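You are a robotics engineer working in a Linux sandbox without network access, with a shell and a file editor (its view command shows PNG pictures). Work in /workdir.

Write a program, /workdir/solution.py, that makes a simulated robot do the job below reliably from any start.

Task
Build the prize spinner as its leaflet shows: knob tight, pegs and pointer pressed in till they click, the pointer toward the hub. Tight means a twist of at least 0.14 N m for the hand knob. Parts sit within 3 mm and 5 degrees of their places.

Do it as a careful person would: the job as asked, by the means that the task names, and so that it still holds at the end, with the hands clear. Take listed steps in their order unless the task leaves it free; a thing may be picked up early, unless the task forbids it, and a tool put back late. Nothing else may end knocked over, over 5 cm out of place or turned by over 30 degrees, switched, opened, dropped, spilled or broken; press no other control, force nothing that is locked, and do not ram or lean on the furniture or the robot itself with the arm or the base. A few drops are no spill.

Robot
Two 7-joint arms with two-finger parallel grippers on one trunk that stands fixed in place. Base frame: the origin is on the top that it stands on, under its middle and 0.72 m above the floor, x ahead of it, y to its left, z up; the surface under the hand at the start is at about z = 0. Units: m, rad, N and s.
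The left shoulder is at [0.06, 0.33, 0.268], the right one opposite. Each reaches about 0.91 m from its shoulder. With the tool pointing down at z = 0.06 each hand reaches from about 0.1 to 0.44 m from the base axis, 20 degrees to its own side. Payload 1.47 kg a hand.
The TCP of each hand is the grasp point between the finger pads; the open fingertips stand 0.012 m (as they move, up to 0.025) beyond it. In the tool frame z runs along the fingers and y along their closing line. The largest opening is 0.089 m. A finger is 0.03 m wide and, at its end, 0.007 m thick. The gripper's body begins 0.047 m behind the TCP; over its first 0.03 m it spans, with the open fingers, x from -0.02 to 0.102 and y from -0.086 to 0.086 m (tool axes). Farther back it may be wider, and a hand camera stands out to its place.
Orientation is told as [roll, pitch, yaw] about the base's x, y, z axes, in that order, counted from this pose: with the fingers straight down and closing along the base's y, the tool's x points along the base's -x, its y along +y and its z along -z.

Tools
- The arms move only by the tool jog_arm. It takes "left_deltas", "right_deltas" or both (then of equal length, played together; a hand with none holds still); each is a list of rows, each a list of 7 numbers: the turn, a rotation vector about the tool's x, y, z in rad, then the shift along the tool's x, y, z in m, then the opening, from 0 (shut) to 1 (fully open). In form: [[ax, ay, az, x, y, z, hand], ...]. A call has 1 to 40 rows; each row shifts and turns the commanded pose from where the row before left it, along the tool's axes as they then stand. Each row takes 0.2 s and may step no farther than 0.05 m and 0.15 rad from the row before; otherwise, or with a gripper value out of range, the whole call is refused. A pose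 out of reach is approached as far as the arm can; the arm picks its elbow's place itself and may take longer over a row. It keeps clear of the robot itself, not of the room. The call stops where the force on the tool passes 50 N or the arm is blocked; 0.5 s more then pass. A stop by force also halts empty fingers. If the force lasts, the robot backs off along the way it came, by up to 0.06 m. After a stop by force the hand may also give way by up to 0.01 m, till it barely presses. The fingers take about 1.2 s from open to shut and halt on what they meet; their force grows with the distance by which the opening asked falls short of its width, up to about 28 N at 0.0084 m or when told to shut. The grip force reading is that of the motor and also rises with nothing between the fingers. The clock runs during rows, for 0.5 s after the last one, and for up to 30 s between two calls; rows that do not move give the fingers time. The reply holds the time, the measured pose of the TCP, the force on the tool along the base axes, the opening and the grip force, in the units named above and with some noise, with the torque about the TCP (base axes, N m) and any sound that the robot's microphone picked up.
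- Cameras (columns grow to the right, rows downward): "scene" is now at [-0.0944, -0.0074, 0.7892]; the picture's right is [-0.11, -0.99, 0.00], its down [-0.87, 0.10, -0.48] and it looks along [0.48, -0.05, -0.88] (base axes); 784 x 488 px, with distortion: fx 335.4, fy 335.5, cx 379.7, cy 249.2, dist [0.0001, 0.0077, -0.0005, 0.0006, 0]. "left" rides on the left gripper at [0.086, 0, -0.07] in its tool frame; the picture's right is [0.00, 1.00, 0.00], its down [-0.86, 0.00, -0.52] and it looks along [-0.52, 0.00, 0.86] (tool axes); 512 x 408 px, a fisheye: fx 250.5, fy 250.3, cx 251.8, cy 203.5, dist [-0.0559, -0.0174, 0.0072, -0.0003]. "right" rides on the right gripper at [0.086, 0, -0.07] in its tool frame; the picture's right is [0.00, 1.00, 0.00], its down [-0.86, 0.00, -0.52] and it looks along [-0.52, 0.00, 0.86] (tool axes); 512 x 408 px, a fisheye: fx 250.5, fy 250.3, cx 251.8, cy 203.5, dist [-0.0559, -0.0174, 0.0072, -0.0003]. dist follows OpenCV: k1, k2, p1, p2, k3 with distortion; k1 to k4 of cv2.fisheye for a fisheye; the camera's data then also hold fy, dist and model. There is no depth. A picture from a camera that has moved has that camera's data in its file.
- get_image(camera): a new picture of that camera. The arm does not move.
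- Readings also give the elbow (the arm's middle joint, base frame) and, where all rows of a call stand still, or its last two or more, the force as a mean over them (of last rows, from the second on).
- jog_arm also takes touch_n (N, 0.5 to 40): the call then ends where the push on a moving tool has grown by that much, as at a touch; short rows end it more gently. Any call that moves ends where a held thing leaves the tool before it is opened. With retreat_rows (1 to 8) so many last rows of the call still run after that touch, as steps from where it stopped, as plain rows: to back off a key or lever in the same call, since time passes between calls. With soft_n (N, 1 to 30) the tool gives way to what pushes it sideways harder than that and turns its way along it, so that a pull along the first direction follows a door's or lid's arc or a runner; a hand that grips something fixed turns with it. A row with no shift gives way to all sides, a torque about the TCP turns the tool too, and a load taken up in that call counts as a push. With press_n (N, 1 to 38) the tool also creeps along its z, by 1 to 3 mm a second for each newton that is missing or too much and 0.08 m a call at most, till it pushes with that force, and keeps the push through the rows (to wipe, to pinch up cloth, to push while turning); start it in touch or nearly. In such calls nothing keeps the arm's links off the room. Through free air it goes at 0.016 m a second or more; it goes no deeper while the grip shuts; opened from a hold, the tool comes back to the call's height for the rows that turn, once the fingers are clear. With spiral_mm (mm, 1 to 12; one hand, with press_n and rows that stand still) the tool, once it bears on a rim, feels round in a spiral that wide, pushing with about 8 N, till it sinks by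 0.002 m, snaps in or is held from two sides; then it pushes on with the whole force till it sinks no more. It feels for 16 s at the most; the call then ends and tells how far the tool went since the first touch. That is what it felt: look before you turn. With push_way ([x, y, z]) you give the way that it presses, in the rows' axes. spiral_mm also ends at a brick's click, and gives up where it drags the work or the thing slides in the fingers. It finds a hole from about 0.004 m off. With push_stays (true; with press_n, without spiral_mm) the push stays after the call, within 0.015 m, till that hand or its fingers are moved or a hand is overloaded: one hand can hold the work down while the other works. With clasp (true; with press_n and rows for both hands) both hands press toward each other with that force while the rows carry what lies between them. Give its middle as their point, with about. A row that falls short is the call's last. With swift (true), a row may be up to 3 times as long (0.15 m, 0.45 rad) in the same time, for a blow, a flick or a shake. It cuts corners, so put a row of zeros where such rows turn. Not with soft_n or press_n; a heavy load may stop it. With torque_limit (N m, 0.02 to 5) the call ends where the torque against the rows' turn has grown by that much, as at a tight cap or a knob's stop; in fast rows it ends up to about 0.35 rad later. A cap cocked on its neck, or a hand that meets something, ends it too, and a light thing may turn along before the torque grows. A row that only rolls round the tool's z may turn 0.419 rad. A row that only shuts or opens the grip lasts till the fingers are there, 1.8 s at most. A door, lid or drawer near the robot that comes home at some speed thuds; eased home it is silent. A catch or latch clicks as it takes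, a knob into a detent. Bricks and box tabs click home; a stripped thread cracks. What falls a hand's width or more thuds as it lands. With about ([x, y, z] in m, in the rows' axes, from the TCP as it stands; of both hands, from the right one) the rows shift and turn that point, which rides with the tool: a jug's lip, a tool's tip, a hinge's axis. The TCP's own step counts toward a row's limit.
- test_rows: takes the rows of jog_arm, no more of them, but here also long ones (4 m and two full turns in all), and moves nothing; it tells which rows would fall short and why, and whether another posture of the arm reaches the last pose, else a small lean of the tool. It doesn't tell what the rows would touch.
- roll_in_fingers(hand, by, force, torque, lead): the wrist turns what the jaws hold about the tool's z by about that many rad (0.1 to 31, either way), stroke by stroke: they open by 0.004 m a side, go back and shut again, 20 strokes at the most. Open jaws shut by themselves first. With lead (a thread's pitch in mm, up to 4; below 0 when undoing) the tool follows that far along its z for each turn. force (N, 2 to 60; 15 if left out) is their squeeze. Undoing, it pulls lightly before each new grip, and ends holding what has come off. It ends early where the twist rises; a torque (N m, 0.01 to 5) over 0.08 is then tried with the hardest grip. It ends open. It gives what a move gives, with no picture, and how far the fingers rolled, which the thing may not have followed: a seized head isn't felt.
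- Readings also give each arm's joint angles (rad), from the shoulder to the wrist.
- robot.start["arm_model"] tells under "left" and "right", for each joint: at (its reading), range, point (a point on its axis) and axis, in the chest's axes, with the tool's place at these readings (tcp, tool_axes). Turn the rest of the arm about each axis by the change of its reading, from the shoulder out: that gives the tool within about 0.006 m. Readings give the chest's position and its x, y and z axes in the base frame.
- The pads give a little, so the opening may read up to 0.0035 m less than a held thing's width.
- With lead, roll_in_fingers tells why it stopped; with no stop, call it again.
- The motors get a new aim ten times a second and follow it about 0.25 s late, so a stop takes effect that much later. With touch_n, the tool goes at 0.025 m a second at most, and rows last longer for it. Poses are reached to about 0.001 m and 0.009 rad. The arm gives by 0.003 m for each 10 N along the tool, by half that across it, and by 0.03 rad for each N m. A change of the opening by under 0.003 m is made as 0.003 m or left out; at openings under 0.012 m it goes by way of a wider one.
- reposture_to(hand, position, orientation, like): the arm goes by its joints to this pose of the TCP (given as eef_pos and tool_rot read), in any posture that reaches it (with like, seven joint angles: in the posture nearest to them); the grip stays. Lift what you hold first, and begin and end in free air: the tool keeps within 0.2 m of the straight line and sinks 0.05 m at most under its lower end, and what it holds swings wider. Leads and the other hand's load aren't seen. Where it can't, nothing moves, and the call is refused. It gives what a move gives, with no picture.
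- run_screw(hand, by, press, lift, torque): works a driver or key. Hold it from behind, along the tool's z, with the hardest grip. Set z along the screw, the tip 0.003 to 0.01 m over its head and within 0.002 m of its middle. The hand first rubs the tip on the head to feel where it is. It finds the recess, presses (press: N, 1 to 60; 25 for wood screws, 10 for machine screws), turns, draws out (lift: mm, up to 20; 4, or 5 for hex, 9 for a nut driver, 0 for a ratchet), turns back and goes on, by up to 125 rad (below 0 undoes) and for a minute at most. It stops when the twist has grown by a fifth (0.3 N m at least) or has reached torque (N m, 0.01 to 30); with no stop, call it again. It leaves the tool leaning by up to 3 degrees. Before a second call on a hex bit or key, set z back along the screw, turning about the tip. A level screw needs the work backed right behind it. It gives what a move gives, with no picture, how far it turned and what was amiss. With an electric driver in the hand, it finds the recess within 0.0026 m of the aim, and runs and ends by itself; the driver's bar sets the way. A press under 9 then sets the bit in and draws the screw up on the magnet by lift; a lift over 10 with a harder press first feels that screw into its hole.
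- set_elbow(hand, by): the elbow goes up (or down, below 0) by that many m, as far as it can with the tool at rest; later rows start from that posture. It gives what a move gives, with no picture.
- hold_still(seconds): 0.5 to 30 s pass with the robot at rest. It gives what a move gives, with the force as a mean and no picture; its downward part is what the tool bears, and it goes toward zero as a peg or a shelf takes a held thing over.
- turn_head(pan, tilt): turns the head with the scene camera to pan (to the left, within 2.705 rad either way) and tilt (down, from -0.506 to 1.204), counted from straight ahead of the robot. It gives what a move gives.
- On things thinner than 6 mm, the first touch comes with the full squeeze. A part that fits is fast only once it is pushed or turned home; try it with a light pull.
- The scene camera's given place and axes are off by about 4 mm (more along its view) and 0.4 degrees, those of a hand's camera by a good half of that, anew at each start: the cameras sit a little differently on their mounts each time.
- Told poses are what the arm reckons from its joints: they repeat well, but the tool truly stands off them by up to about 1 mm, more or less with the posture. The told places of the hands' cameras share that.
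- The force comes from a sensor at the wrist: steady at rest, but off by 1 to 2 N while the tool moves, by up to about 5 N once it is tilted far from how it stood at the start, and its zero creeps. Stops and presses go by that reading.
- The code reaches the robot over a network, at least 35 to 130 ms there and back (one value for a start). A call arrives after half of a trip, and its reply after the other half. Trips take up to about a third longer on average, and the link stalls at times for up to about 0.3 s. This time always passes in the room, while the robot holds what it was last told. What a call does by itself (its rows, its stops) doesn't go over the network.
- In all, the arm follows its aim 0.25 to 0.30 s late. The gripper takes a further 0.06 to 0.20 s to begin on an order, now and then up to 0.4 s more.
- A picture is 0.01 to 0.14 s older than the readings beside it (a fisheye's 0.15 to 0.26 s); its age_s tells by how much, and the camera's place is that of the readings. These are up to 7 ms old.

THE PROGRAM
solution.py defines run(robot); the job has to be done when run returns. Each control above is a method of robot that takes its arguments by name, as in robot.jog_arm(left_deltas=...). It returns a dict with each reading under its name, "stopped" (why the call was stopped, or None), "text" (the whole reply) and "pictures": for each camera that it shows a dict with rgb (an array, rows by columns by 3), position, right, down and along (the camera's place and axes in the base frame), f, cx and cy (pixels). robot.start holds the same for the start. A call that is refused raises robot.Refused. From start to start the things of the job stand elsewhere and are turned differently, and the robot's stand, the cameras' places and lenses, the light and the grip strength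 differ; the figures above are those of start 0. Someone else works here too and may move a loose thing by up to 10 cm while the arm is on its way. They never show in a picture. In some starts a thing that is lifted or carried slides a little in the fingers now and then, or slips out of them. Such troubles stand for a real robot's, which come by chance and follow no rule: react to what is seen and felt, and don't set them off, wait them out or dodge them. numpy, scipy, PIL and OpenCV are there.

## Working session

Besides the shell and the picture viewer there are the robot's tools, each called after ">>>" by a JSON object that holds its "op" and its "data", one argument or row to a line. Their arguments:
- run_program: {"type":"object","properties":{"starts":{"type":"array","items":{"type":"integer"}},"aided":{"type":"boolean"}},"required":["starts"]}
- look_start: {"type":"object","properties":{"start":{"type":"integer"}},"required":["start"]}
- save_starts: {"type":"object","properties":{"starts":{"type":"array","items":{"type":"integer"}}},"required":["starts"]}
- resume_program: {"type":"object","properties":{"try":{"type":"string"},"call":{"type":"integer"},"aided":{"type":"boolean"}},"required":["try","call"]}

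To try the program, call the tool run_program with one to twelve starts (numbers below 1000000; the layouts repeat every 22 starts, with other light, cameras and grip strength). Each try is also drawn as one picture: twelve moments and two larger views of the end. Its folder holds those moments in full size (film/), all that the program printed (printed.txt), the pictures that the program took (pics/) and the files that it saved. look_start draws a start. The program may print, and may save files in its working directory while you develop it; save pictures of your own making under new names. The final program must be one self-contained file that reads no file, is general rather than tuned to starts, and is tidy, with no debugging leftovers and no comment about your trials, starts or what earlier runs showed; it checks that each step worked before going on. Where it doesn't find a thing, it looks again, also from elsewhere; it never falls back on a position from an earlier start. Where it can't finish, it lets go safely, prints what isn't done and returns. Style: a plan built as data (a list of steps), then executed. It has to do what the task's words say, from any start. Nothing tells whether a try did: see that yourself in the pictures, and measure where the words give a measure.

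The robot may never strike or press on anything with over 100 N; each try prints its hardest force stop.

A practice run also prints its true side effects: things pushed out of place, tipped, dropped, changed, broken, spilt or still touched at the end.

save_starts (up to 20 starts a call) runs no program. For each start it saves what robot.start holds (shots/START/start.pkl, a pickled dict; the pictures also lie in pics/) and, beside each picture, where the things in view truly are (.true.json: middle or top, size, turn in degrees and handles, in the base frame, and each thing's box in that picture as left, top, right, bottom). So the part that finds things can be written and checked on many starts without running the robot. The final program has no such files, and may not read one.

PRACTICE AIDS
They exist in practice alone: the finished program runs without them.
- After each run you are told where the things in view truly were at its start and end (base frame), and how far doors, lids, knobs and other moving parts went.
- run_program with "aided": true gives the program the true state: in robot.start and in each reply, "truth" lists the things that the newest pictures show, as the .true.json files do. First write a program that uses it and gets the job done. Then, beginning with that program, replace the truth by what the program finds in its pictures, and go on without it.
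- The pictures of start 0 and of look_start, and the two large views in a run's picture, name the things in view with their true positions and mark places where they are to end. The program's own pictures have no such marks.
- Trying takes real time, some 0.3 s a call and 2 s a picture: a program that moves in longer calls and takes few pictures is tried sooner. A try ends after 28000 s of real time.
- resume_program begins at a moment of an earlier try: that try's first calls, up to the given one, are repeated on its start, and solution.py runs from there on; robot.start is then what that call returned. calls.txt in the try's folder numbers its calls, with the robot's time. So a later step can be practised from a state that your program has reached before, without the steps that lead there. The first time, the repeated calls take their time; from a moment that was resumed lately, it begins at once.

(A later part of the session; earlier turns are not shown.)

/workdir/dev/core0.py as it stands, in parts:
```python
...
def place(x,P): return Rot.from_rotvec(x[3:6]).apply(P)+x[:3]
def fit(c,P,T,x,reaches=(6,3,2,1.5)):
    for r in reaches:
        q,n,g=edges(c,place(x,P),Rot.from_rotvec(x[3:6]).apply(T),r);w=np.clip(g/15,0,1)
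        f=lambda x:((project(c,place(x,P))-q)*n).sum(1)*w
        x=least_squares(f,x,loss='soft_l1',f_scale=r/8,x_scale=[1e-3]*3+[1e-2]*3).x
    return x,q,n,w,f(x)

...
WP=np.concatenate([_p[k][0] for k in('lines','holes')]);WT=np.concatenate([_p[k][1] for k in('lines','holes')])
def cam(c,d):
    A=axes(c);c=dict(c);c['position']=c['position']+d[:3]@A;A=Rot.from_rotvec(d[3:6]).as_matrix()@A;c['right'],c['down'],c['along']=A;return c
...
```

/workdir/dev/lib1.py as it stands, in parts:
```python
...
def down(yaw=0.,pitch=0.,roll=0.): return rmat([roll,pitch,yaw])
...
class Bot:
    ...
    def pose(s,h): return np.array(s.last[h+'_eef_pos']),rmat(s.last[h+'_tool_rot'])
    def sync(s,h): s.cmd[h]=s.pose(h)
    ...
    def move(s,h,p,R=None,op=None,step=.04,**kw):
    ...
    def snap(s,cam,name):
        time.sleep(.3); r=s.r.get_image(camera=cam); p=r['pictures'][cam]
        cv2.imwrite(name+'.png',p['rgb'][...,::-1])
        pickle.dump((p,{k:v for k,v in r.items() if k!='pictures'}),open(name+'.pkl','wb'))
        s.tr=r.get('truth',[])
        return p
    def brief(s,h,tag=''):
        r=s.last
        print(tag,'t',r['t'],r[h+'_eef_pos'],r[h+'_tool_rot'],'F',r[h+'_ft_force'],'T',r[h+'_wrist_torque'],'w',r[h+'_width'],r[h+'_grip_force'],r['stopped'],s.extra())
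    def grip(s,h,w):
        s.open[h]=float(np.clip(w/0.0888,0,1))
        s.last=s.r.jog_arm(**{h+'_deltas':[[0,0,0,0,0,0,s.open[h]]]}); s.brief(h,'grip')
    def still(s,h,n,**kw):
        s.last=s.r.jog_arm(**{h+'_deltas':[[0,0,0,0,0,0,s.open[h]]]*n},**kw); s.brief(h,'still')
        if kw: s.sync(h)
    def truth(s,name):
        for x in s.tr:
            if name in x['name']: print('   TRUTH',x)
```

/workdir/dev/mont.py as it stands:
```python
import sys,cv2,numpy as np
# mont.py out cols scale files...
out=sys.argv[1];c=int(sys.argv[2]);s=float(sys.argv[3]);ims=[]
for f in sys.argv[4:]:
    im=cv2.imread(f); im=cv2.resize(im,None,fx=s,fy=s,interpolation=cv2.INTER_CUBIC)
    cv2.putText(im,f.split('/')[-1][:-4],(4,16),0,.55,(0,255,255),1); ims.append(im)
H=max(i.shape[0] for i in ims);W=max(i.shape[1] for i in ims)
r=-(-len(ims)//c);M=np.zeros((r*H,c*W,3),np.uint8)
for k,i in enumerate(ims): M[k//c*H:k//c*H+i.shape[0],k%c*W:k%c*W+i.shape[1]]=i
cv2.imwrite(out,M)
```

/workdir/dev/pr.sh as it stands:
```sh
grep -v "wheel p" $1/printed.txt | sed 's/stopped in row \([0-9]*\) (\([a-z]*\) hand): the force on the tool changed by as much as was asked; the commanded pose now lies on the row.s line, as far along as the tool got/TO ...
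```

View /workdir/v/a.png

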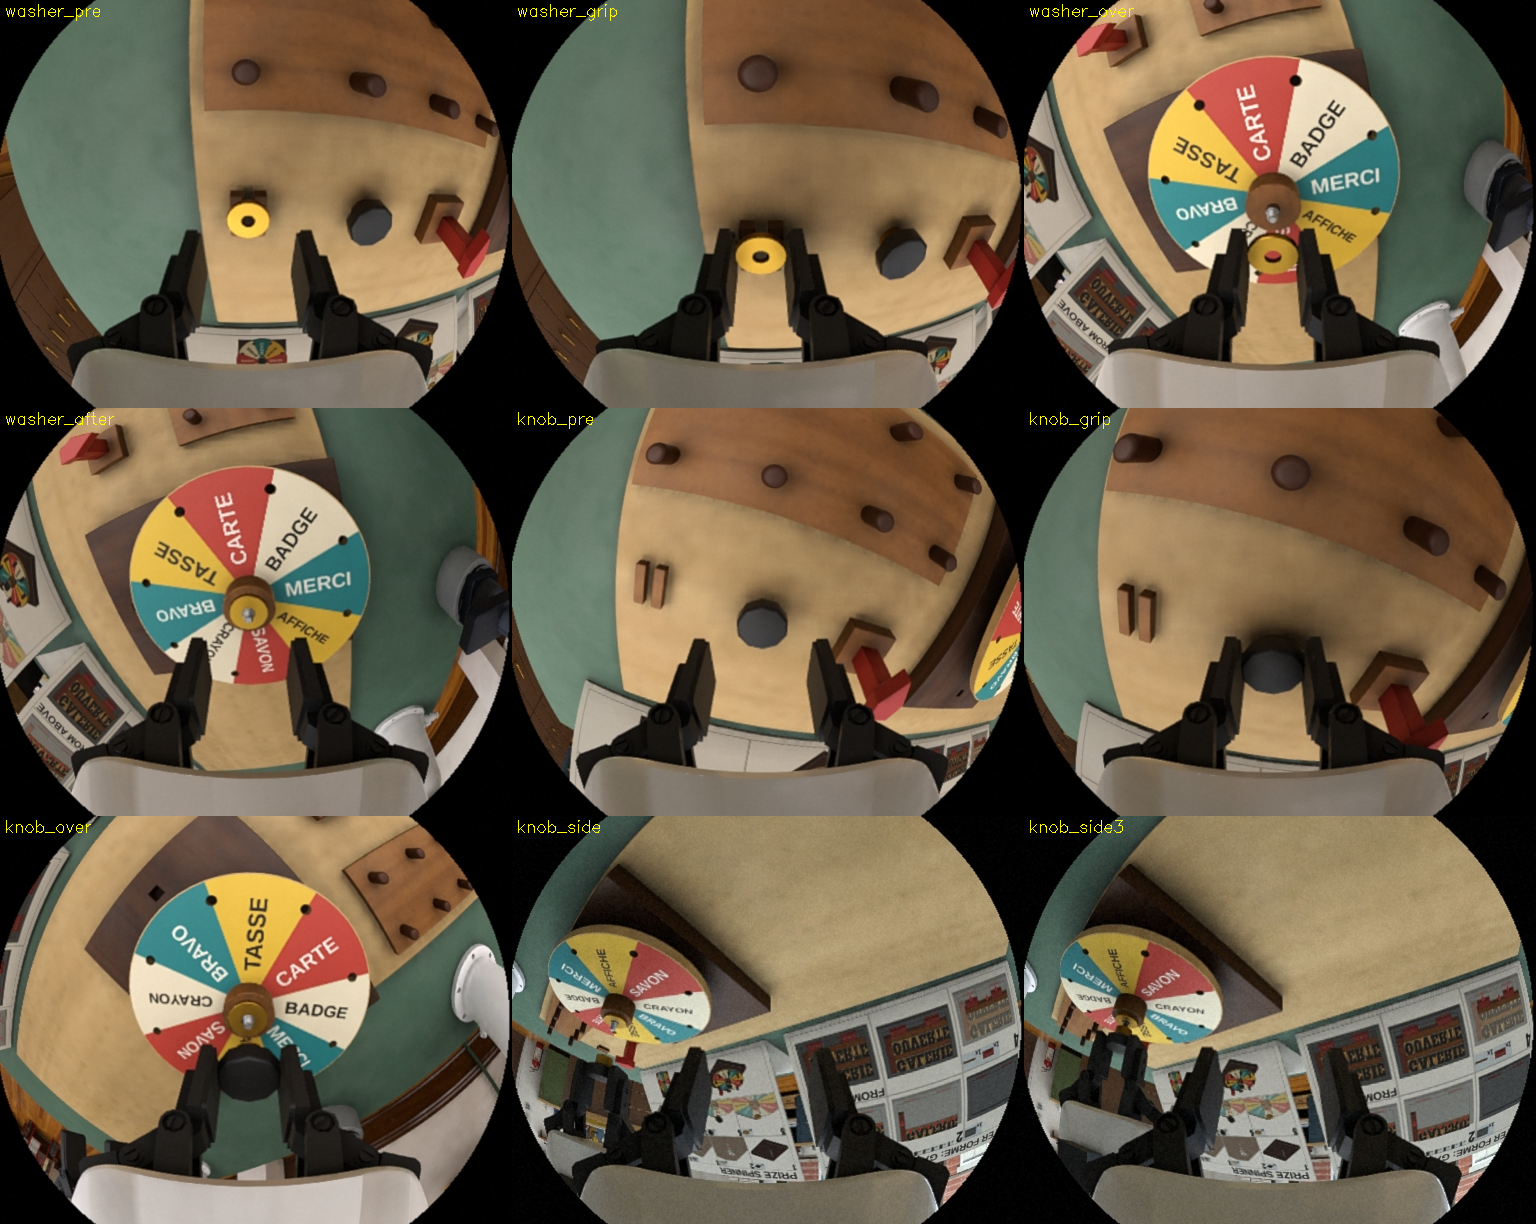

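```bash
cd /workdir; cat dev/lib1.py dev/core0.py > solution.py; cat >> solution.py <<'E'
def run(robot):
    b=Bot(robot); h='right'
    print(b.last['text'])
    b.still(h,6,press_n=4)
    b.snap('left','k0'); b.truth('knob')
    b.last=robot.jog_arm(right_deltas=[[0,0,.3,0,0,0,0]]*5,press_n=4,torque_limit=.1); b.brief(h); print(b.last['right_joint angles'])
    b.snap('left','k1'); b.truth('knob')
    for i in range(4):
        b.last=robot.roll_in_fingers(hand=h,by=25,force=15,torque=.2,lead=1.0); b.brief(h); print(b.last['right_joint angles'])
        b.snap('left',f'k{2+i}'); b.truth('knob'); b.truth('plinth'); b.truth('painted')
        if i==0: print(b.last['text'], list(b.last))
        if 'twist' in b.last['text']: break
E
```

```text
(no output)
```

>>> {"op": "resume_program", "data": {
  "try": "runs/008_start0",
  "call": 116,
  "aided": true
}}

```text
start 0: the program ran to its end; ended at 318 s after 10 calls; force stops 0; side effects: none; picture: runs/009_start0/film.png
truly, at the start (base frame, m): spinner plinth middle [0.304, -0.084, 0.055], turned -91.0 degrees; axle collar middle [0.233, 0.322, 0.019], turned -91.0 degrees; thrust bearing middle [0.232, 0.247, 0.017], turned -91.0 degrees; thick washer middle [0.366, -0.402, 0.022], turned -91.0 degrees; painted wheel middle [0.405, 0.268, 0.026], turned -91.0 degrees; wheel peg middle [0.222, -0.228, 0.029], turned -1.0 degrees; wheel peg middle [0.222, -0.286, 0.029], turned -1.0 degrees; wheel peg middle [0.221, -0.344, 0.029], turned -1.0 degrees; wheel peg middle [0.221, -0.402, 0.029], turned -1.0 degrees; wheel peg middle [0.282, -0.228, 0.029], turned -1.0 degrees; wheel peg middle [0.282, -0.286, 0.029], turned -1.0 degrees; wheel peg middle [0.281, -0.344, 0.029],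 turned -1.0 degrees; wheel peg middle [0.281, -0.402, 0.029], turned -1.0 degrees; hand knob middle [0.367, -0.324, 0.023], turned -1.0 degrees; wheel pointer middle [0.366, -0.244, 0.046], turned -91.0 degrees; spinner board middle [0.344, -0.034, 0.013], turned -91.0 degrees
truly, at the end (base frame, m): spinner plinth middle [0.303, -0.078, 0.055], turned -92.0 degrees; thick washer middle [0.278, -0.077, 0.088], turned -16.0 degrees; painted wheel middle [0.278, -0.077, 0.072], turned -93.0 degrees; wheel peg middle [0.223, -0.228, 0.029], turned -1.0 degrees; wheel peg middle [0.222, -0.286, 0.029], turned -1.0 degrees; wheel peg middle [0.221, -0.344, 0.029], turned -1.0 degrees; wheel peg middle [0.221, -0.402, 0.029], turned -1.0 degrees; wheel peg middle [0.283, -0.229, 0.029], turned -1.0 degrees; wheel peg middle [0.282, -0.287, 0.029], turned -1.0 degrees; wheel peg middle [0.281, -0.345, 0.029], turned -1.0 degrees; wheel peg middle [0.281, -0.403, 0.029], turned -1.0 degrees; hand knob middle [0.278, -0.077, 0.102], turned 127.0 degrees; wheel pointer middle [0.366, -0.244, 0.046], turned -91.0 degrees; spinner board middle [0.344, -0.034, 0.013], turned -91.0 degrees; leaflet middle [0.632, 0.17, 0.133], turned -90.0 degrees; leaflet middle [0.626, -0.291, 0.133], turned -92.0 degrees
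gles: [0.731, -0.658, 0.129, 2.986, -0.138, 0.326, -2.765]
left_elbow: [-0.0469, 0.4169, 0.5322]
right_eef_pos: [0.2781, -0.0769, 0.1284]
right_tool_rot: [0.005, -0.009, 0.543]
right_ft_force: [0.6, -0.3, 0.1]
right_mean force: [0.61, -0.23, 0.19]
right_wrist_torque: [0.04, 0.09, 0.01]
right_width: 0.0475
right_grip_force: 0.1
right_joint angles: [-0.136, -0.559, 1.0, 2.641, 0.602, 0.911, 2.99]
right_elbow: [-0.0641, -0.268, 0.532]
chest position: [-0.0001, -0.0001, 0.268]
chest axes: [[1.0, 0.0, 0.0], [0.0, 1.0, 0.0], [0.0, 0.0, 1.0]]
head pan, tilt: [-0.113, 1.066]
fingers rolled: 16.057
strokes: 6 ['stopped', 'text', 't', 'left_eef_pos', 'left_tool_rot', 'left_ft_force', 'left_mean force', 'left_wrist_torque', 'left_width', 'left_grip_force', 'left_joint angles', 'left_elbow', 'right_eef_pos', 'right_tool_rot', 'right_ft_force', 'right_mean force', 'right_wrist_torque', 'right_width', 'right_grip_force', 'right_joint angles', 'right_elbow', 'chest position', 'chest axes', 'head pan, tilt', 'fingers rolled', 'strokes', 'truth', 'pictures']
 t 281.4 [0.2771, -0.0772, 0.1263] [-0.014, -0.011, 0.536] F [0.2, -0.2, 0.2] T [0.04, 0.03, 0.01] w 0.0473 0.0 None ['fingers rolled: 15.708', 'strokes: 6']
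[-0.087, -0.522, 0.969, 2.648, 0.539, 0.878, 3.058]
   TRUTH {'name': 'hand knob', 'centre': [0.278, -0.077, 0.103], 'size': [0.032, 0.032, 0.021], 'yaw': 14.0, 'tilt': 0, 'foot_top_z': [0.092, 0.113]}
   TRUTH {'name': 'spinner plinth', 'centre': [0.303, -0.078, 0.055], 'size': [0.18, 0.23, 0.086], 'yaw': -92.0, 'tilt': 0, 'foot_top_z': [0.012, 0.098]}
   TRUTH {'name': 'painted wheel', 'centre': [0.278, -0.077, 0.072], 'size': [0.19, 0.19, 0.027], 'yaw': -93.0, 'tilt': 0, 'foot_top_z': [0.059, 0.086]}
 t 317.5 [0.278, -0.0766, 0.1264] [0.012, 0.012, -2.824] F [0.2, 0.1, 0.0] T [-0.01, 0.04, 0.01] w 0.0473 0.1 the twist at the wrist rose to the torque asked for ['fingers rolled: 4.084', 'strokes: 4', 'stopped: the twist at the wrist rose to the torque asked for']
[0.442, -0.335, 0.436, 2.669, 0.175, 0.782, 0.415]
   TRUTH {'name': 'hand knob', 'centre': [0.278, -0.077, 0.102], 'size': [0.032, 0.032, 0.021], 'yaw': 127.0, 'tilt': 0, 'foot_top_z': [0.091, 0.112]}
   TRUTH {'name': 'spinner plinth', 'centre': [0.303, -0.078, 0.055], 'size': [0.18, 0.23, 0.086], 'yaw': -92.0, 'tilt': 0, 'foot_top_z': [0.012, 0.098]}
   TRUTH {'name': 'painted wheel', 'centre': [0.278, -0.077, 0.072], 'size': [0.19, 0.19, 0.027], 'yaw': -93.0, 'tilt': 0, 'foot_top_z': [0.059, 0.086]}
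```

```bash
cd /workdir; tail -5 runs/008_start0/calls.txt; ls runs; sh dev/pr.sh runs/009_start0 600
```

```text
112 148.7 s jog_arm
113 149.0 s get_image
114 149.4 s get_image
115 150.6 s jog_arm
116 151.0 s get_image
002_start1
004_start0
005_start0
006_start0
007_start0
008_start0
009_start0
taken
still t 152.8 [0.278, -0.077, 0.1318] [-0.004, -0.005, 2.398] F [-0.6, 1.8, 2.1] T [0.14, 0.02, 0.01] w 0.0316 27.4 None []
   TRUTH {'name': 'hand knob', 'centre': [0.278, -0.077, 0.108], 'size': [0.032, 0.032, 0.021], 'yaw': 120.0, 'tilt': 0, 'foot_top_z': [0.097, 0.118]}
 t 154.7 [0.278, -0.077, 0.1315] [0.003, -0.003, 0.904] F [-2.5, 2.1, 4.3] T [-0.09, -0.19, 0.03] w 0.0316 27.7 None []
[-0.29, -0.709, 1.122, 2.613, 0.757, 1.031, 2.503]
   TRUTH {'name': 'hand knob', 'centre': [0.278, -0.077, 0.108], 'size': [0.032, 0.032, 0.021], 'yaw': 34.0, 'tilt': 0, 'foot_top_z': [0.097, 0.118]}
 t 217.7 [0.2781, -0.0769, 0.1284] [0.005, -0.009, 0.543] F [0.6, -0.3, 0.1] T [0.04, 0.09, 0.01] w 0.0475 0.1 None ['fingers rolled: 16.057', 'strokes: 6']
[-0.136, -0.559, 1.0, 2.641, 0.602, 0.911, 2.99]
   TRUTH {'name': 'hand knob', 'centre': [0.278, -0.077, 0.105], 'size': [0.032, 0.032, 0.021], 'yaw': -166.0, 'tilt': 0, 'foot_top_z': [0.095, 0.116]}
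   TRUTH {'name': 'spinner plinth', 'centre': [0.303, -0.077, 0.055], 'size': [0.18, 0.23, 0.086], 'yaw': -92.0, 'tilt': 0, 'foot_top_z': [0.012, 0.098]}
   TRUTH {'name': 'painted wheel', 'centre': [0.278, -0.077, 0.072], 'size': [0.19, 0.19, 0.027], 'yaw': -93.0, 'tilt': 0, 'foot_top_z': [0.059, 0.086]}
t: 217.7
left_eef_pos: [0.2996, 0.0791, 0.1694]
left_tool_rot: [0.002, -0.501, -0.597]
left_ft_force: [-0.2, 0.7, 0.0]
left_mean force: [-0.19, 0.69, 0.0]
left_wrist_torque: [-0.08, -0.01, -0.03]
left_width: 0.0508
left_grip_force: 0.0
left_joint angles: [0.731, -0.658, 0.129, 2.986, -0.138, 0.326, -2.765]
left_elbow: [-0.0469, 0.4169, 0.5322]
right_eef_pos: [0.2781, -0.0769, 0.1284]
right_tool_rot: [0.005, -0.009, 0.543]
right_ft_force: [0.6, -0.3, 0.1]
right_mean force: [0.61, -0.23, 0.19]
right_wrist_torque: [0.04, 0.09, 0.01]
right_width: 0.0475
right_grip_force: 0.1
right_joint angles: [-0.136, -0.559, 1.0, 2.641, 0.602, 0.911, 2.99]
right_elbow: [-0.0641, -0.268, 0.532]
chest position: [-0.0001, -0.0001, 0.268]
chest axes: [[1.0, 0.0, 0.0], [0.0, 1.0, 0.0], [0.0, 0.0, 1.0]]
head pan, tilt: [-0.113, 1.066]
fingers rolled: 16.057
strokes: 6 ['stopped', 'text', 't', 'left_eef_pos', 'left_tool_rot', 'left_ft_force', 'left_mean force', 'left_wrist_torque', 'left_width', 'left_grip_force', 'left_joint angles', 'left_elbow', 'right_eef_pos', 'right_tool_rot', 'right_ft_force', 'right_mean force', 'right_wrist_torque', 'right_width', 'right_grip_force', 'right_joint angles', 'right_elbow', 'chest position', 'chest axes', 'head pan, tilt', 'fingers rolled', 'strokes', 'truth', 'pictures']
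 t 281.4 [0.2771, -0.0772, 0.1263] [-0.014, -0.011, 0.536] F [0.2, -0.2, 0.2] T [0.04, 0.03, 0.01] w 0.0473 0.0 None ['fingers rolled: 15.708', 'strokes: 6']
[-0.087, -0.522, 0.969, 2.648, 0.539, 0.878, 3.058]
   TRUTH {'name': 'hand knob', 'centre': [0.278, -0.077, 0.103], 'size': [0.032, 0.032, 0.021], 'yaw': 14.0, 'tilt': 0, 'foot_top_z': [0.092, 0.113]}
   TRUTH {'name': 'spinner plinth', 'centre': [0.303, -0.078, 0.055], 'size': [0.18, 0.23, 0.086], 'yaw': -92.0, 'tilt': 0, 'foot_top_z': [0.012, 0.098]}
   TRUTH {'name': 'painted wheel', 'centre': [0.278, -0.077, 0.072], 'size': [0.19, 0.19, 0.027], 'yaw': -93.0, 'tilt': 0, 'foot_top_z': [0.059, 0.086]}
 t 317.5 [0.278, -0.0766, 0.1264] [0.012, 0.012, -2.824] F [0.2, 0.1, 0.0] T [-0.01, 0.04, 0.01] w 0.0473 0.1 the twist at the wrist rose to the torque asked for ['fingers rolled: 4.084', 'strokes: 4', 'stopped: the twist at the wrist rose to the torque asked for']
[0.442, -0.335, 0.436, 2.669, 0.175, 0.782, 0.415]
   TRUTH {'name': 'hand knob', 'centre': [0.278, -0.077, 0.102], 'size': [0.032, 0.032, 0.021], 'yaw': 127.0, 'tilt': 0, 'foot_top_z': [0.091, 0.112]}
   TRUTH {'name': 'spinner plinth', 'centre': [0.303, -0.078, 0.055], 'size': [0.18, 0.23, 0.086], 'yaw': -92.0, 'tilt': 0, 'foot_top_z': [0.012, 0.098]}
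   TRUTH {'name': 'painted wheel', 'centre': [0.278, -0.077, 0.072], 'size': [0.19, 0.19, 0.027], 'yaw': -93.0, 'tilt': 0, 'foot_top_z': [0.059, 0.086]}
```

```bash
cd /workdir; tail -2 runs/009_start0/calls.txt; cat dev/lib1.py dev/core0.py > solution.py; cat >> solution.py <<'E'
def run(robot):
    b=Bot(robot); h='right'
    b.still(h,4)
    b.grip(h,0); b.still(h,4)
    for i in range(26):
        b.last=robot.jog_arm(right_deltas=[[0,0,.015,0,0,0,0],[0,0,0,0,0,0,0],[0,0,0,0,0,0,0]]); b.brief(h)
        if i%4==3: b.snap('left','k1'); print([(x['name'],x['yaw']) for x in b.tr if 'knob' in x['name'] or 'plinth' in x['name'] or 'painted' in x['name'] or 'board' in x['name']])
E
```

```text
125 317.5 s roll_in_fingers
126 317.8 s get_image
```

>>> {"op": "resume_program", "data": {
  "try": "runs/009_start0",
  "call": 126,
  "aided": true
}}

```text
start 0: the program ran to its end; ended at 354 s after 35 calls; force stops 0; side effects: spinner knob is still touched; picture: runs/010_start0/film.png
truly, at the start (base frame, m): spinner plinth middle [0.304, -0.084, 0.055], turned -91.0 degrees; axle collar middle [0.233, 0.322, 0.019], turned -91.0 degrees; thrust bearing middle [0.232, 0.247, 0.017], turned -91.0 degrees; thick washer middle [0.366, -0.402, 0.022], turned -91.0 degrees; painted wheel middle [0.405, 0.268, 0.026], turned -91.0 degrees; wheel peg middle [0.222, -0.228, 0.029], turned -1.0 degrees; wheel peg middle [0.222, -0.286, 0.029], turned -1.0 degrees; wheel peg middle [0.221, -0.344, 0.029], turned -1.0 degrees; wheel peg middle [0.221, -0.402, 0.029], turned -1.0 degrees; wheel peg middle [0.282, -0.228, 0.029], turned -1.0 degrees; wheel peg middle [0.282, -0.286, 0.029], turned -1.0 degrees; wheel peg middle [0.281, -0.344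, 0.029], turned -1.0 degrees; wheel peg middle [0.281, -0.402, 0.029], turned -1.0 degrees; hand knob middle [0.367, -0.324, 0.023], turned -1.0 degrees; wheel pointer middle [0.366, -0.244, 0.046], turned -91.0 degrees; spinner board middle [0.344, -0.034, 0.013], turned -91.0 degrees
truly, at the end (base frame, m): spinner plinth middle [0.303, -0.077, 0.055], turned -92.0 degrees; thick washer middle [0.278, -0.077, 0.088], turned -16.0 degrees; painted wheel middle [0.278, -0.077, 0.072], turned -93.0 degrees; wheel peg middle [0.223, -0.228, 0.029], turned -1.0 degrees; wheel peg middle [0.222, -0.286, 0.029], turned -1.0 degrees; wheel peg middle [0.221, -0.344, 0.029], turned -1.0 degrees; wheel peg middle [0.221, -0.402, 0.029], turned -1.0 degrees; wheel peg middle [0.283, -0.228, 0.029], turned -1.0 degrees; wheel peg middle [0.282, -0.286, 0.029], turned -1.0 degrees; wheel peg middle [0.281, -0.344, 0.029], turned -1.0 degrees; wheel peg middle [0.281, -0.402, 0.029], turned -1.0 degrees; hand knob middle [0.278, -0.077, 0.102], turned 119.0 degrees; wheel pointer middle [0.366, -0.244, 0.046], turned -91.0 degrees; spinner board middle [0.344, -0.034, 0.013], turned -91.0 degrees; leaflet middle [0.632, 0.17, 0.133], turned -90.0 degrees; leaflet middle [0.626, -0.291, 0.133], turned -92.0 degrees
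-0.3, -0.1] T [0.0, 0.04, 0.24] w 0.0316 28.2 None []
 t 334.2 [0.2779, -0.0765, 0.1265] [0.012, 0.012, -2.964] F [0.4, -0.3, 0.2] T [-0.02, 0.03, 0.36] w 0.0316 28.3 None []
 t 335.4 [0.2779, -0.0765, 0.1265] [0.014, 0.012, -2.98] F [0.4, 0.1, 0.5] T [-0.08, 0.06, 0.32] w 0.0316 27.7 None []
 t 336.5 [0.2779, -0.0765, 0.1266] [0.014, 0.012, -2.995] F [0.3, -0.1, 0.4] T [-0.05, 0.02, 0.33] w 0.0316 27.9 None []
[('spinner plinth', -92.0), ('painted wheel', -93.0), ('hand knob', 119.0), ('spinner board', -91.0)]
 t 338.0 [0.2779, -0.0766, 0.1266] [0.014, 0.012, -3.014] F [0.2, -0.1, 0.4] T [-0.03, 0.03, 0.27] w 0.0316 27.7 None []
 t 339.2 [0.278, -0.0766, 0.1267] [0.009, 0.014, -3.028] F [0.3, -0.5, 0.4] T [-0.01, 0.02, 0.3] w 0.0316 28.2 None []
 t 340.4 [0.278, -0.0766, 0.1267] [0.009, 0.014, -3.04] F [0.6, -0.2, 0.2] T [-0.03, 0.08, 0.32] w 0.0316 27.5 None []
 t 341.5 [0.278, -0.0766, 0.1268] [0.009, 0.014, -3.058] F [0.5, 0.0, 0.4] T [-0.05, 0.07, 0.34] w 0.0312 28.0 None []
[('spinner plinth', -92.0), ('painted wheel', -93.0), ('hand knob', 119.0), ('spinner board', -91.0)]
 t 343.0 [0.278, -0.0766, 0.1268] [0.009, 0.013, -3.068] F [0.5, -0.1, 0.2] T [-0.06, 0.05, 0.37] w 0.0312 28.4 None []
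 t 344.2 [0.278, -0.0766, 0.1268] [0.009, 0.012, -3.084] F [0.4, -0.5, 0.7] T [-0.02, 0.07, 0.38] w 0.0312 27.9 None []
 t 345.3 [0.278, -0.0766, 0.1269] [0.009, 0.012, -3.098] F [0.4, -0.2, 0.7] T [-0.03, 0.07, 0.41] w 0.0312 27.6 None []
 t 346.5 [0.278, -0.0766, 0.1269] [0.009, 0.012, -3.112] F [0.2, -0.8, 0.6] T [0.01, 0.05, 0.44] w 0.0312 27.9 None []
[('spinner plinth', -92.0), ('painted wheel', -93.0), ('hand knob', 119.0), ('spinner board', -91.0)]
 t 348.0 [0.2779, -0.0766, 0.1269] [0.01, 0.012, -3.126] F [0.6, -0.3, 0.5] T [-0.05, 0.07, 0.45] w 0.0312 27.7 None []
 t 349.2 [0.278, -0.0765, 0.127] [0.012, 0.012, -3.136] F [0.7, -0.2, 0.2] T [-0.01, 0.06, 0.48] w 0.0312 27.2 None []
 t 350.3 [0.2783, -0.0766, 0.1271] [0.005, 0.014, 3.124] F [2.0, -0.9, 0.4] T [-0.09, 0.06, 0.48] w 0.0312 27.6 None []
 t 351.5 [0.2784, -0.0766, 0.1271] [0.005, 0.016, 3.114] F [0.8, -1.5, 2.5] T [-0.06, 0.05, 0.51] w 0.0316 27.6 None []
[('spinner plinth', -92.0), ('painted wheel', -93.0), ('hand knob', 119.0), ('spinner board', -91.0)]
 t 353.0 [0.2785, -0.0766, 0.1268] [0.007, 0.016, 3.099] F [0.9, -2.2, 2.9] T [-0.02, 0.01, 0.55] w 0.0316 27.9 None []
 t 354.2 [0.2781, -0.0765, 0.1268] [0.007, 0.019, 3.077] F [2.5, -2.2, 2.3] T [-0.04, -0.02, 0.42] w 0.0316 28.6 None []
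```

```bash
cd /workdir; cat runs/010_start0/printed.txt
```

```text
still t 319.2 [0.2779, -0.0766, 0.1264] [0.012, 0.012, -2.824] F [0.3, 0.0, 0.0] T [0.0, 0.04, 0.01] w 0.0473 0.0 None []
grip t 320.5 [0.2779, -0.0766, 0.1265] [0.012, 0.012, -2.824] F [0.4, 0.0, 0.0] T [-0.02, 0.05, 0.01] w 0.0316 27.7 None []
still t 321.9 [0.2779, -0.0766, 0.1265] [0.012, 0.012, -2.824] F [0.5, 0.1, 0.1] T [-0.03, 0.06, 0.02] w 0.0316 28.3 None []
 t 323.1 [0.2779, -0.0766, 0.1265] [0.012, 0.012, -2.833] F [0.6, 0.1, 0.3] T [-0.05, 0.06, 0.24] w 0.0316 28.3 None []
 t 324.2 [0.2779, -0.0766, 0.1265] [0.012, 0.012, -2.845] F [0.6, 0.2, -0.1] T [-0.06, 0.07, 0.23] w 0.0316 28.2 None []
 t 325.4 [0.2779, -0.0766, 0.1265] [0.012, 0.012, -2.864] F [0.4, -0.1, 0.1] T [-0.01, 0.06, 0.25] w 0.0316 28.4 None []
 t 326.5 [0.2779, -0.0766, 0.1265] [0.012, 0.012, -2.875] F [0.4, -0.3, 0.3] T [0.0, 0.07, 0.24] w 0.0316 28.0 None []
[('spinner plinth', -92.0), ('painted wheel', -93.0), ('hand knob', 124.0), ('spinner board', -91.0)]
 t 328.1 [0.2779, -0.0766, 0.1265] [0.012, 0.012, -2.893] F [0.5, -0.4, 0.1] T [0.03, 0.07, 0.23] w 0.0316 27.2 None []
 t 329.2 [0.2779, -0.0766, 0.1265] [0.012, 0.012, -2.904] F [0.0, -0.2, 0.2] T [0.0, 0.0, 0.26] w 0.0316 27.7 None []
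 t 330.4 [0.2779, -0.0766, 0.1264] [0.012, 0.012, -2.923] F [0.6, -0.2, -0.1] T [0.01, 0.07, 0.24] w 0.0316 27.7 None []
 t 331.5 [0.2779, -0.0766, 0.1264] [0.012, 0.013, -2.932] F [0.5, 0.0, 0.0] T [-0.04, 0.05, 0.26] w 0.0316 27.8 None []
[('spinner plinth', -92.0), ('painted wheel', -93.0), ('hand knob', 121.0), ('spinner board', -91.0)]
 t 333.0 [0.278, -0.0766, 0.1264] [0.012, 0.012, -2.95] F [0.4, -0.3, -0.1] T [0.0, 0.04, 0.24] w 0.0316 28.2 None []
 t 334.2 [0.2779, -0.0765, 0.1265] [0.012, 0.012, -2.964] F [0.4, -0.3, 0.2] T [-0.02, 0.03, 0.36] w 0.0316 28.3 None []
 t 335.4 [0.2779, -0.0765, 0.1265] [0.014, 0.012, -2.98] F [0.4, 0.1, 0.5] T [-0.08, 0.06, 0.32] w 0.0316 27.7 None []
 t 336.5 [0.2779, -0.0765, 0.1266] [0.014, 0.012, -2.995] F [0.3, -0.1, 0.4] T [-0.05, 0.02, 0.33] w 0.0316 27.9 None []
[('spinner plinth', -92.0), ('painted wheel', -93.0), ('hand knob', 119.0), ('spinner board', -91.0)]
 t 338.0 [0.2779, -0.0766, 0.1266] [0.014, 0.012, -3.014] F [0.2, -0.1, 0.4] T [-0.03, 0.03, 0.27] w 0.0316 27.7 None []
 t 339.2 [0.278, -0.0766, 0.1267] [0.009, 0.014, -3.028] F [0.3, -0.5, 0.4] T [-0.01, 0.02, 0.3] w 0.0316 28.2 None []
 t 340.4 [0.278, -0.0766, 0.1267] [0.009, 0.014, -3.04] F [0.6, -0.2, 0.2] T [-0.03, 0.08, 0.32] w 0.0316 27.5 None []
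 t 341.5 [0.278, -0.0766, 0.1268] [0.009, 0.014, -3.058] F [0.5, 0.0, 0.4] T [-0.05, 0.07, 0.34] w 0.0312 28.0 None []
[('spinner plinth', -92.0), ('painted wheel', -93.0), ('hand knob', 119.0), ('spinner board', -91.0)]
 t 343.0 [0.278, -0.0766, 0.1268] [0.009, 0.013, -3.068] F [0.5, -0.1, 0.2] T [-0.06, 0.05, 0.37] w 0.0312 28.4 None []
 t 344.2 [0.278, -0.0766, 0.1268] [0.009, 0.012, -3.084] F [0.4, -0.5, 0.7] T [-0.02, 0.07, 0.38] w 0.0312 27.9 None []
 t 345.3 [0.278, -0.0766, 0.1269] [0.009, 0.012, -3.098] F [0.4, -0.2, 0.7] T [-0.03, 0.07, 0.41] w 0.0312 27.6 None []
 t 346.5 [0.278, -0.0766, 0.1269] [0.009, 0.012, -3.112] F [0.2, -0.8, 0.6] T [0.01, 0.05, 0.44] w 0.0312 27.9 None []
[('spinner plinth', -92.0), ('painted wheel', -93.0), ('hand knob', 119.0), ('spinner board', -91.0)]
 t 348.0 [0.2779, -0.0766, 0.1269] [0.01, 0.012, -3.126] F [0.6, -0.3, 0.5] T [-0.05, 0.07, 0.45] w 0.0312 27.7 None []
 t 349.2 [0.278, -0.0765, 0.127] [0.012, 0.012, -3.136] F [0.7, -0.2, 0.2] T [-0.01, 0.06, 0.48] w 0.0312 27.2 None []
 t 350.3 [0.2783, -0.0766, 0.1271] [0.005, 0.014, 3.124] F [2.0, -0.9, 0.4] T [-0.09, 0.06, 0.48] w 0.0312 27.6 None []
 t 351.5 [0.2784, -0.0766, 0.1271] [0.005, 0.016, 3.114] F [0.8, -1.5, 2.5] T [-0.06, 0.05, 0.51] w 0.0316 27.6 None []
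[('spinner plinth', -92.0), ('painted wheel', -93.0), ('hand knob', 119.0), ('spinner board', -91.0)]
 t 353.0 [0.2785, -0.0766, 0.1268] [0.007, 0.016, 3.099] F [0.9, -2.2, 2.9] T [-0.02, 0.01, 0.55] w 0.0316 27.9 None []
 t 354.2 [0.2781, -0.0765, 0.1268] [0.007, 0.019, 3.077] F [2.5, -2.2, 2.3] T [-0.04, -0.02, 0.42] w 0.0316 28.6 None []
```

```bash
cd /workdir; cat dev/lib1.py dev/core0.py > solution.py; cat >> solution.py <<'E'
def run(robot):
    b=Bot(robot); h='right'
    d=np.r_[np.array([1.3498,0.1687,0.3812])/1e3,np.radians([-0.0213,-0.1495,-0.1574])]
    x=np.array([.278,-.077,.068,0,0,-.045])
    p,R=b.cmd[h]
    b.move(h,p+[0,0,.05],R)
    b.move(h,p+[0,0,.05],down(2.3));b.move(h,p+[0,0,.05],down(1.2))
    pegs=[[.2825,-.2285],[.2225,-.2285],[.2815,-.2865],[.221,-.3445]]
    for k,xy in enumerate(pegs):
        bear=math.atan2(xy[1]+.33,xy[0]-.06)
        R=down(bear+.4,.2);tip=R@[0,0,.0249]
        b.move(h,np.array([*xy,.13])-tip,R,op=.3)
        b.move(h,np.array([*xy,.06])-tip,R); b.snap(h,f'peg{k}_pre')
        b.move(h,np.array([*xy,.031])-tip,R); b.grip(h,0); b.snap(h,f'peg{k}_grip')
        pg,Rg=b.pose(h); foot=Rg.T@(np.array([*xy,.014])-pg); foot[1]=0
        b.move(h,np.array([*xy,.05])-tip,R,step=.005); b.snap(h,f'peg{k}_lift')
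        b.move(h,np.array([*xy,.14])-tip,R); b.snap(h,f'peg{k}_held')
        a=np.pi/8+(5+k)*np.pi/4
        R=down(1.3,.2)
        hole=lambda: place(x,np.array([.08*np.cos(a),.08*np.sin(a),0]))
        b.move(h,hole()+[0,0,.055]-R@foot,R)
        b.move(h,hole()+[0,0,.02]-R@foot,R); c=cam(b.snap(h,f'peg{k}_over'),d)
        if k==0: b.snap('left','peg_side')
        x,q,n,w,res=fit(c,WP,WT,x);print('wheel',x[:3]*1e3,np.degrees(x[3:]),res.std())
        b.move(h,hole()+[0,0,.002]-R@foot,R); b.snap(h,f'peg{k}_over2')
        for z in (0,-.002,-.004,-.006,-.008,-.009,-.01,-.011,-.012,-.013,-.014,-.015):
            b.move(h,hole()+[0,0,z]-R@foot,R)
            if b.last[h+'_ft_force'][2]>(8 if z>-.005 else 20) or 'click' in b.last['text']: break
        b.snap(h,f'peg{k}_in'); print([(t['centre'],t['tilt'],t['foot_top_z']) for t in b.tr if t['name']=='wheel peg' and t['centre'][2]>.05])
        if 'click' not in b.last['text']:
            b.still(h,5,press_n=15,spiral_mm=3,push_way=list(R.T@-Z)); b.snap(h,f'peg{k}_sp')
        b.grip(h,.026); b.sync(h)
        b.move(h,b.cmd[h][0]+[0,0,.06]); b.snap(h,f'peg{k}_after'); print([(t['centre'],t['tilt'],t['foot_top_z']) for t in b.tr if t['name']=='wheel peg' and t['centre'][2]>.05]); b.truth('painted')
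E
```

```text
(no output)
```

>>> {"op": "resume_program", "data": {
  "try": "runs/009_start0",
  "call": 126,
  "aided": true
}}

```text
start 0: the program crashed; ended at 340 s after 24 calls; force stops 0; side effects: spinner peg4 is still touched; picture: runs/011_start0/film.png
truly, at the start (base frame, m): spinner plinth middle [0.304, -0.084, 0.055], turned -91.0 degrees; axle collar middle [0.233, 0.322, 0.019], turned -91.0 degrees; thrust bearing middle [0.232, 0.247, 0.017], turned -91.0 degrees; thick washer middle [0.366, -0.402, 0.022], turned -91.0 degrees; painted wheel middle [0.405, 0.268, 0.026], turned -91.0 degrees; wheel peg middle [0.222, -0.228, 0.029], turned -1.0 degrees; wheel peg middle [0.222, -0.286, 0.029], turned -1.0 degrees; wheel peg middle [0.221, -0.344, 0.029], turned -1.0 degrees; wheel peg middle [0.221, -0.402, 0.029], turned -1.0 degrees; wheel peg middle [0.282, -0.228, 0.029], turned -1.0 degrees; wheel peg middle [0.282, -0.286, 0.029], turned -1.0 degrees; wheel peg middle [0.281, -0.344, 0.029], turned -1.0 degrees; wheel peg middle [0.281, -0.402, 0.029], turned -1.0 degrees; hand knob middle [0.367, -0.324, 0.023], turned -1.0 degrees; wheel pointer middle [0.366, -0.244, 0.046], turned -91.0 degrees; spinner board middle [0.344, -0.034, 0.013], turned -91.0 degrees
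truly, at the end (base frame, m): spinner plinth middle [0.303, -0.078, 0.055], turned -92.0 degrees; thick washer middle [0.278, -0.077, 0.088], turned -12.0 degrees; painted wheel middle [0.278, -0.077, 0.073], turned -89.0 degrees; wheel peg middle [0.223, -0.228, 0.029], turned -1.0 degrees; wheel peg middle [0.222, -0.286, 0.029], turned -1.0 degrees; wheel peg middle [0.221, -0.344, 0.029], turned -1.0 degrees; wheel peg middle [0.221, -0.402, 0.029], turned -1.0 degrees; wheel peg middle [0.245, -0.149, 0.08], turned 27.0 degrees; wheel peg middle [0.282, -0.287, 0.029], turned -1.0 degrees; wheel peg middle [0.281, -0.345, 0.029], turned -1.0 degrees; wheel peg middle [0.281, -0.403, 0.029], turned -1.0 degrees; hand knob middle [0.278, -0.077, 0.102], turned 127.0 degrees; wheel pointer middle [0.366, -0.244, 0.046], turned -91.0 degrees; spinner board middle [0.344, -0.034, 0.013], turned -91.0 degrees; leaflet middle [0.632, 0.17, 0.133], turned -90.0 degrees; leaflet middle [0.626, -0.291, 0.133], turned -92.0 degrees
9  0.0844] err [-0.  -0.   0.5] [-0.17  0.15  0.06] None [0.8, 1.0, 0.2] [-0.23, -0.475, 0.777, 2.815, 0.323, 0.904, 2.539] []
move right [ 0.2858 -0.2249  0.0554] err [ 0.1  0.2 -0.2] [-0.17  0.15  0.06] None [0.5, 0.3, 0.5] [-0.283, -0.356, 0.845, 2.843, 0.29, 0.761, 2.585] []
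grip t 328.2 [0.2858, -0.2246, 0.0556] [-0.002, 0.202, 0.829] F [0.6, 0.2, 0.3] T [-0.03, 0.09, 0.01] w 0.0115 28.0 None []
move right [ 0.2858 -0.2249  0.0744] err [-0.   0.1  0.7] [-0.16 -0.01  0.08] None [0.9, 0.4, -0.1] [-0.243, -0.44, 0.798, 2.826, 0.318, 0.857, 2.55] []
move right [ 0.2858 -0.2249  0.1644] err [-0.4  0.1 -0.2] [-0.13  0.12 -0.06] None [0.2, 0.4, 0.2] [-0.187, -0.679, 0.641, 2.693, 0.302, 1.223, 2.485] []
move right [ 0.2454 -0.1446  0.1646] err [-0.1  0.9  0.7] [-0.19 -0.24 -0.11] None [0.7, 0.3, 0.1] [0.051, -0.689, 0.759, 2.658, 0.349, 1.215, 2.335] []
move right [ 0.2454 -0.1446  0.1296] err [-0.5  0.4  0.5] [-0.19 -0.24 -0.23] None [0.7, 0.5, 0.4] [0.035, -0.625, 0.824, 2.721, 0.374, 1.087, 2.353] []
wheel [278.831  -77.4363  68.5173] [-0.0688 -0.4643 -3.1004] 0.9012292827927103
move right [ 0.2456 -0.1447  0.112 ] err [0.1 0.  0.3] [-0.19 -0.24 -0.29] None [0.7, 0.4, 0.1] [0.017, -0.578, 0.862, 2.747, 0.38, 1.014, 2.363] []
move right [ 0.2456 -0.1447  0.11  ] err [0.3 0.  0.2] [-0.19 -0.24 -0.23] None [1.0, -0.1, 0.5] [0.016, -0.572, 0.867, 2.749, 0.38, 1.005, 2.365] []
move right [ 0.2456 -0.1447  0.108 ] err [ 0.3 -0.3  0.2] [-0.19 -0.24 -0.23] None [0.5, 0.6, 0.5] [0.014, -0.567, 0.871, 2.752, 0.38, 0.997, 2.367] []
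move right [ 0.2456 -0.1447  0.106 ] err [0.3 0.  1.2] [-0.08 -0.27 -0.23] None [0.4, 0.6, 2.5] [0.012, -0.564, 0.874, 2.752, 0.38, 0.991, 2.367] []
move right [ 0.2456 -0.1447  0.104 ] err [0.7 0.1 2.8] [-0.3  -0.21 -0.23] None [-0.8, -1.5, 8.3] [0.009, -0.559, 0.878, 2.751, 0.377, 0.991, 2.37] []
move right [ 0.2456 -0.1447  0.102 ] err [0.6 1.  4.4] [-0.33 -0.32 -0.21] None [-0.3, -1.3, 10.3] [0.009, -0.559, 0.881, 2.751, 0.379, 0.988, 2.372] []
Traceback (most recent call last):
  File "solution.py", line 160, in run
    b.move(h,hole()+[0,0,z]-R@foot,R)
    ~~~~~~^^^^^^^^^^^^^^^^^^^^^^^^^^^
  File "solution.py", line 35, in move
    if not kw: raise Stop('short')
               ^^^^^^^^^^^^^^^^^^^
<run_path>.Stop: short
```

```bash
cd /workdir; cat runs/011_start0/printed.txt | sed 's/\[[-0-9., ]*\] \(\[[^]]*\]\)$/\1/' | cut -c1-400;  cd runs/011_start0;  python3 ../../dev/mont.py ../../v/a.png 3 1 peg0_pre.png peg0_grip.png peg0_lift.png peg0_held.png peg0_over.png peg_side.png peg0_over2.png peg0_in.png peg3_after.png
```

```text
move right [ 0.2779 -0.0766  0.1764] err [-0.4 -0.4  0.2] [ 0.04 -0.11  0.11] None [0.1, -0.2, 0.1] []
move right [ 0.2779 -0.0766  0.1764] err [ 0.1 -0.4  0.3] [-0.14 -0.28 -0.06] None [0.0, 0.1, 0.2] []
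move right [ 0.2779 -0.0766  0.1764] err [ 0.1 -0.3 -0.1] [ 0.11 -0.04 -0.06] None [0.0, -0.1, 0.0] []
move right [ 0.2858 -0.2249  0.1544] err [-0.2 -0.8 -0.3] [0.24 0.01 0.02] None [0.8, 0.2, 0.1] []
move right [ 0.2858 -0.2249  0.0844] err [-0.  -0.   0.5] [-0.17  0.15  0.06] None [0.8, 1.0, 0.2] []
move right [ 0.2858 -0.2249  0.0554] err [ 0.1  0.2 -0.2] [-0.17  0.15  0.06] None [0.5, 0.3, 0.5] []
grip t 328.2 [0.2858, -0.2246, 0.0556] [-0.002, 0.202, 0.829] F [0.6, 0.2, 0.3] T [-0.03, 0.09, 0.01] w 0.0115 28.0 None []
move right [ 0.2858 -0.2249  0.0744] err [-0.   0.1  0.7] [-0.16 -0.01  0.08] None [0.9, 0.4, -0.1] []
move right [ 0.2858 -0.2249  0.1644] err [-0.4  0.1 -0.2] [-0.13  0.12 -0.06] None [0.2, 0.4, 0.2] []
move right [ 0.2454 -0.1446  0.1646] err [-0.1  0.9  0.7] [-0.19 -0.24 -0.11] None [0.7, 0.3, 0.1] []
move right [ 0.2454 -0.1446  0.1296] err [-0.5  0.4  0.5] [-0.19 -0.24 -0.23] None [0.7, 0.5, 0.4] []
wheel [278.831  -77.4363  68.5173] [-0.0688 -0.4643 -3.1004] 0.9012292827927103
move right [ 0.2456 -0.1447  0.112 ] err [0.1 0.  0.3] [-0.19 -0.24 -0.29] None [0.7, 0.4, 0.1] []
move right [ 0.2456 -0.1447  0.11  ] err [0.3 0.  0.2] [-0.19 -0.24 -0.23] None [1.0, -0.1, 0.5] []
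move right [ 0.2456 -0.1447  0.108 ] err [ 0.3 -0.3  0.2] [-0.19 -0.24 -0.23] None [0.5, 0.6, 0.5] []
move right [ 0.2456 -0.1447  0.106 ] err [0.3 0.  1.2] [-0.08 -0.27 -0.23] None [0.4, 0.6, 2.5] []
move right [ 0.2456 -0.1447  0.104 ] err [0.7 0.1 2.8] [-0.3  -0.21 -0.23] None [-0.8, -1.5, 8.3] []
move right [ 0.2456 -0.1447  0.102 ] err [0.6 1.  4.4] [-0.33 -0.32 -0.21] None [-0.3, -1.3, 10.3] []
Traceback (most recent call last):
  File "solution.py", line 160, in run
    b.move(h,hole()+[0,0,z]-R@foot,R)
    ~~~~~~^^^^^^^^^^^^^^^^^^^^^^^^^^^
  File "solution.py", line 35, in move
    if not kw: raise Stop('short')
               ^^^^^^^^^^^^^^^^^^^
<run_path>.Stop: short[ WARN:0@0.039] global loadsave.cpp:275 findDecoder imread_('peg0_in.png'): can't open/read file: check file path/integrity
Traceback (most recent call last):
  File "/workdir/runs/011_start0/../../dev/mont.py", line 5, in <module>
    im=cv2.imread(f); im=cv2.resize(im,None,fx=s,fy=s,interpolation=cv2.INTER_CUBIC)
                         ~~~~~~~~~~^^^^^^^^^^^^^^^^^^^^^^^^^^^^^^^^^^^^^^^^^^^^^^^^^
cv2.error: OpenCV(4.12.0) /io/opencv/modules/imgproc/src/resize.cpp:4208: error: (-215:Assertion failed) !ssize.empty() in function 'resize'
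```

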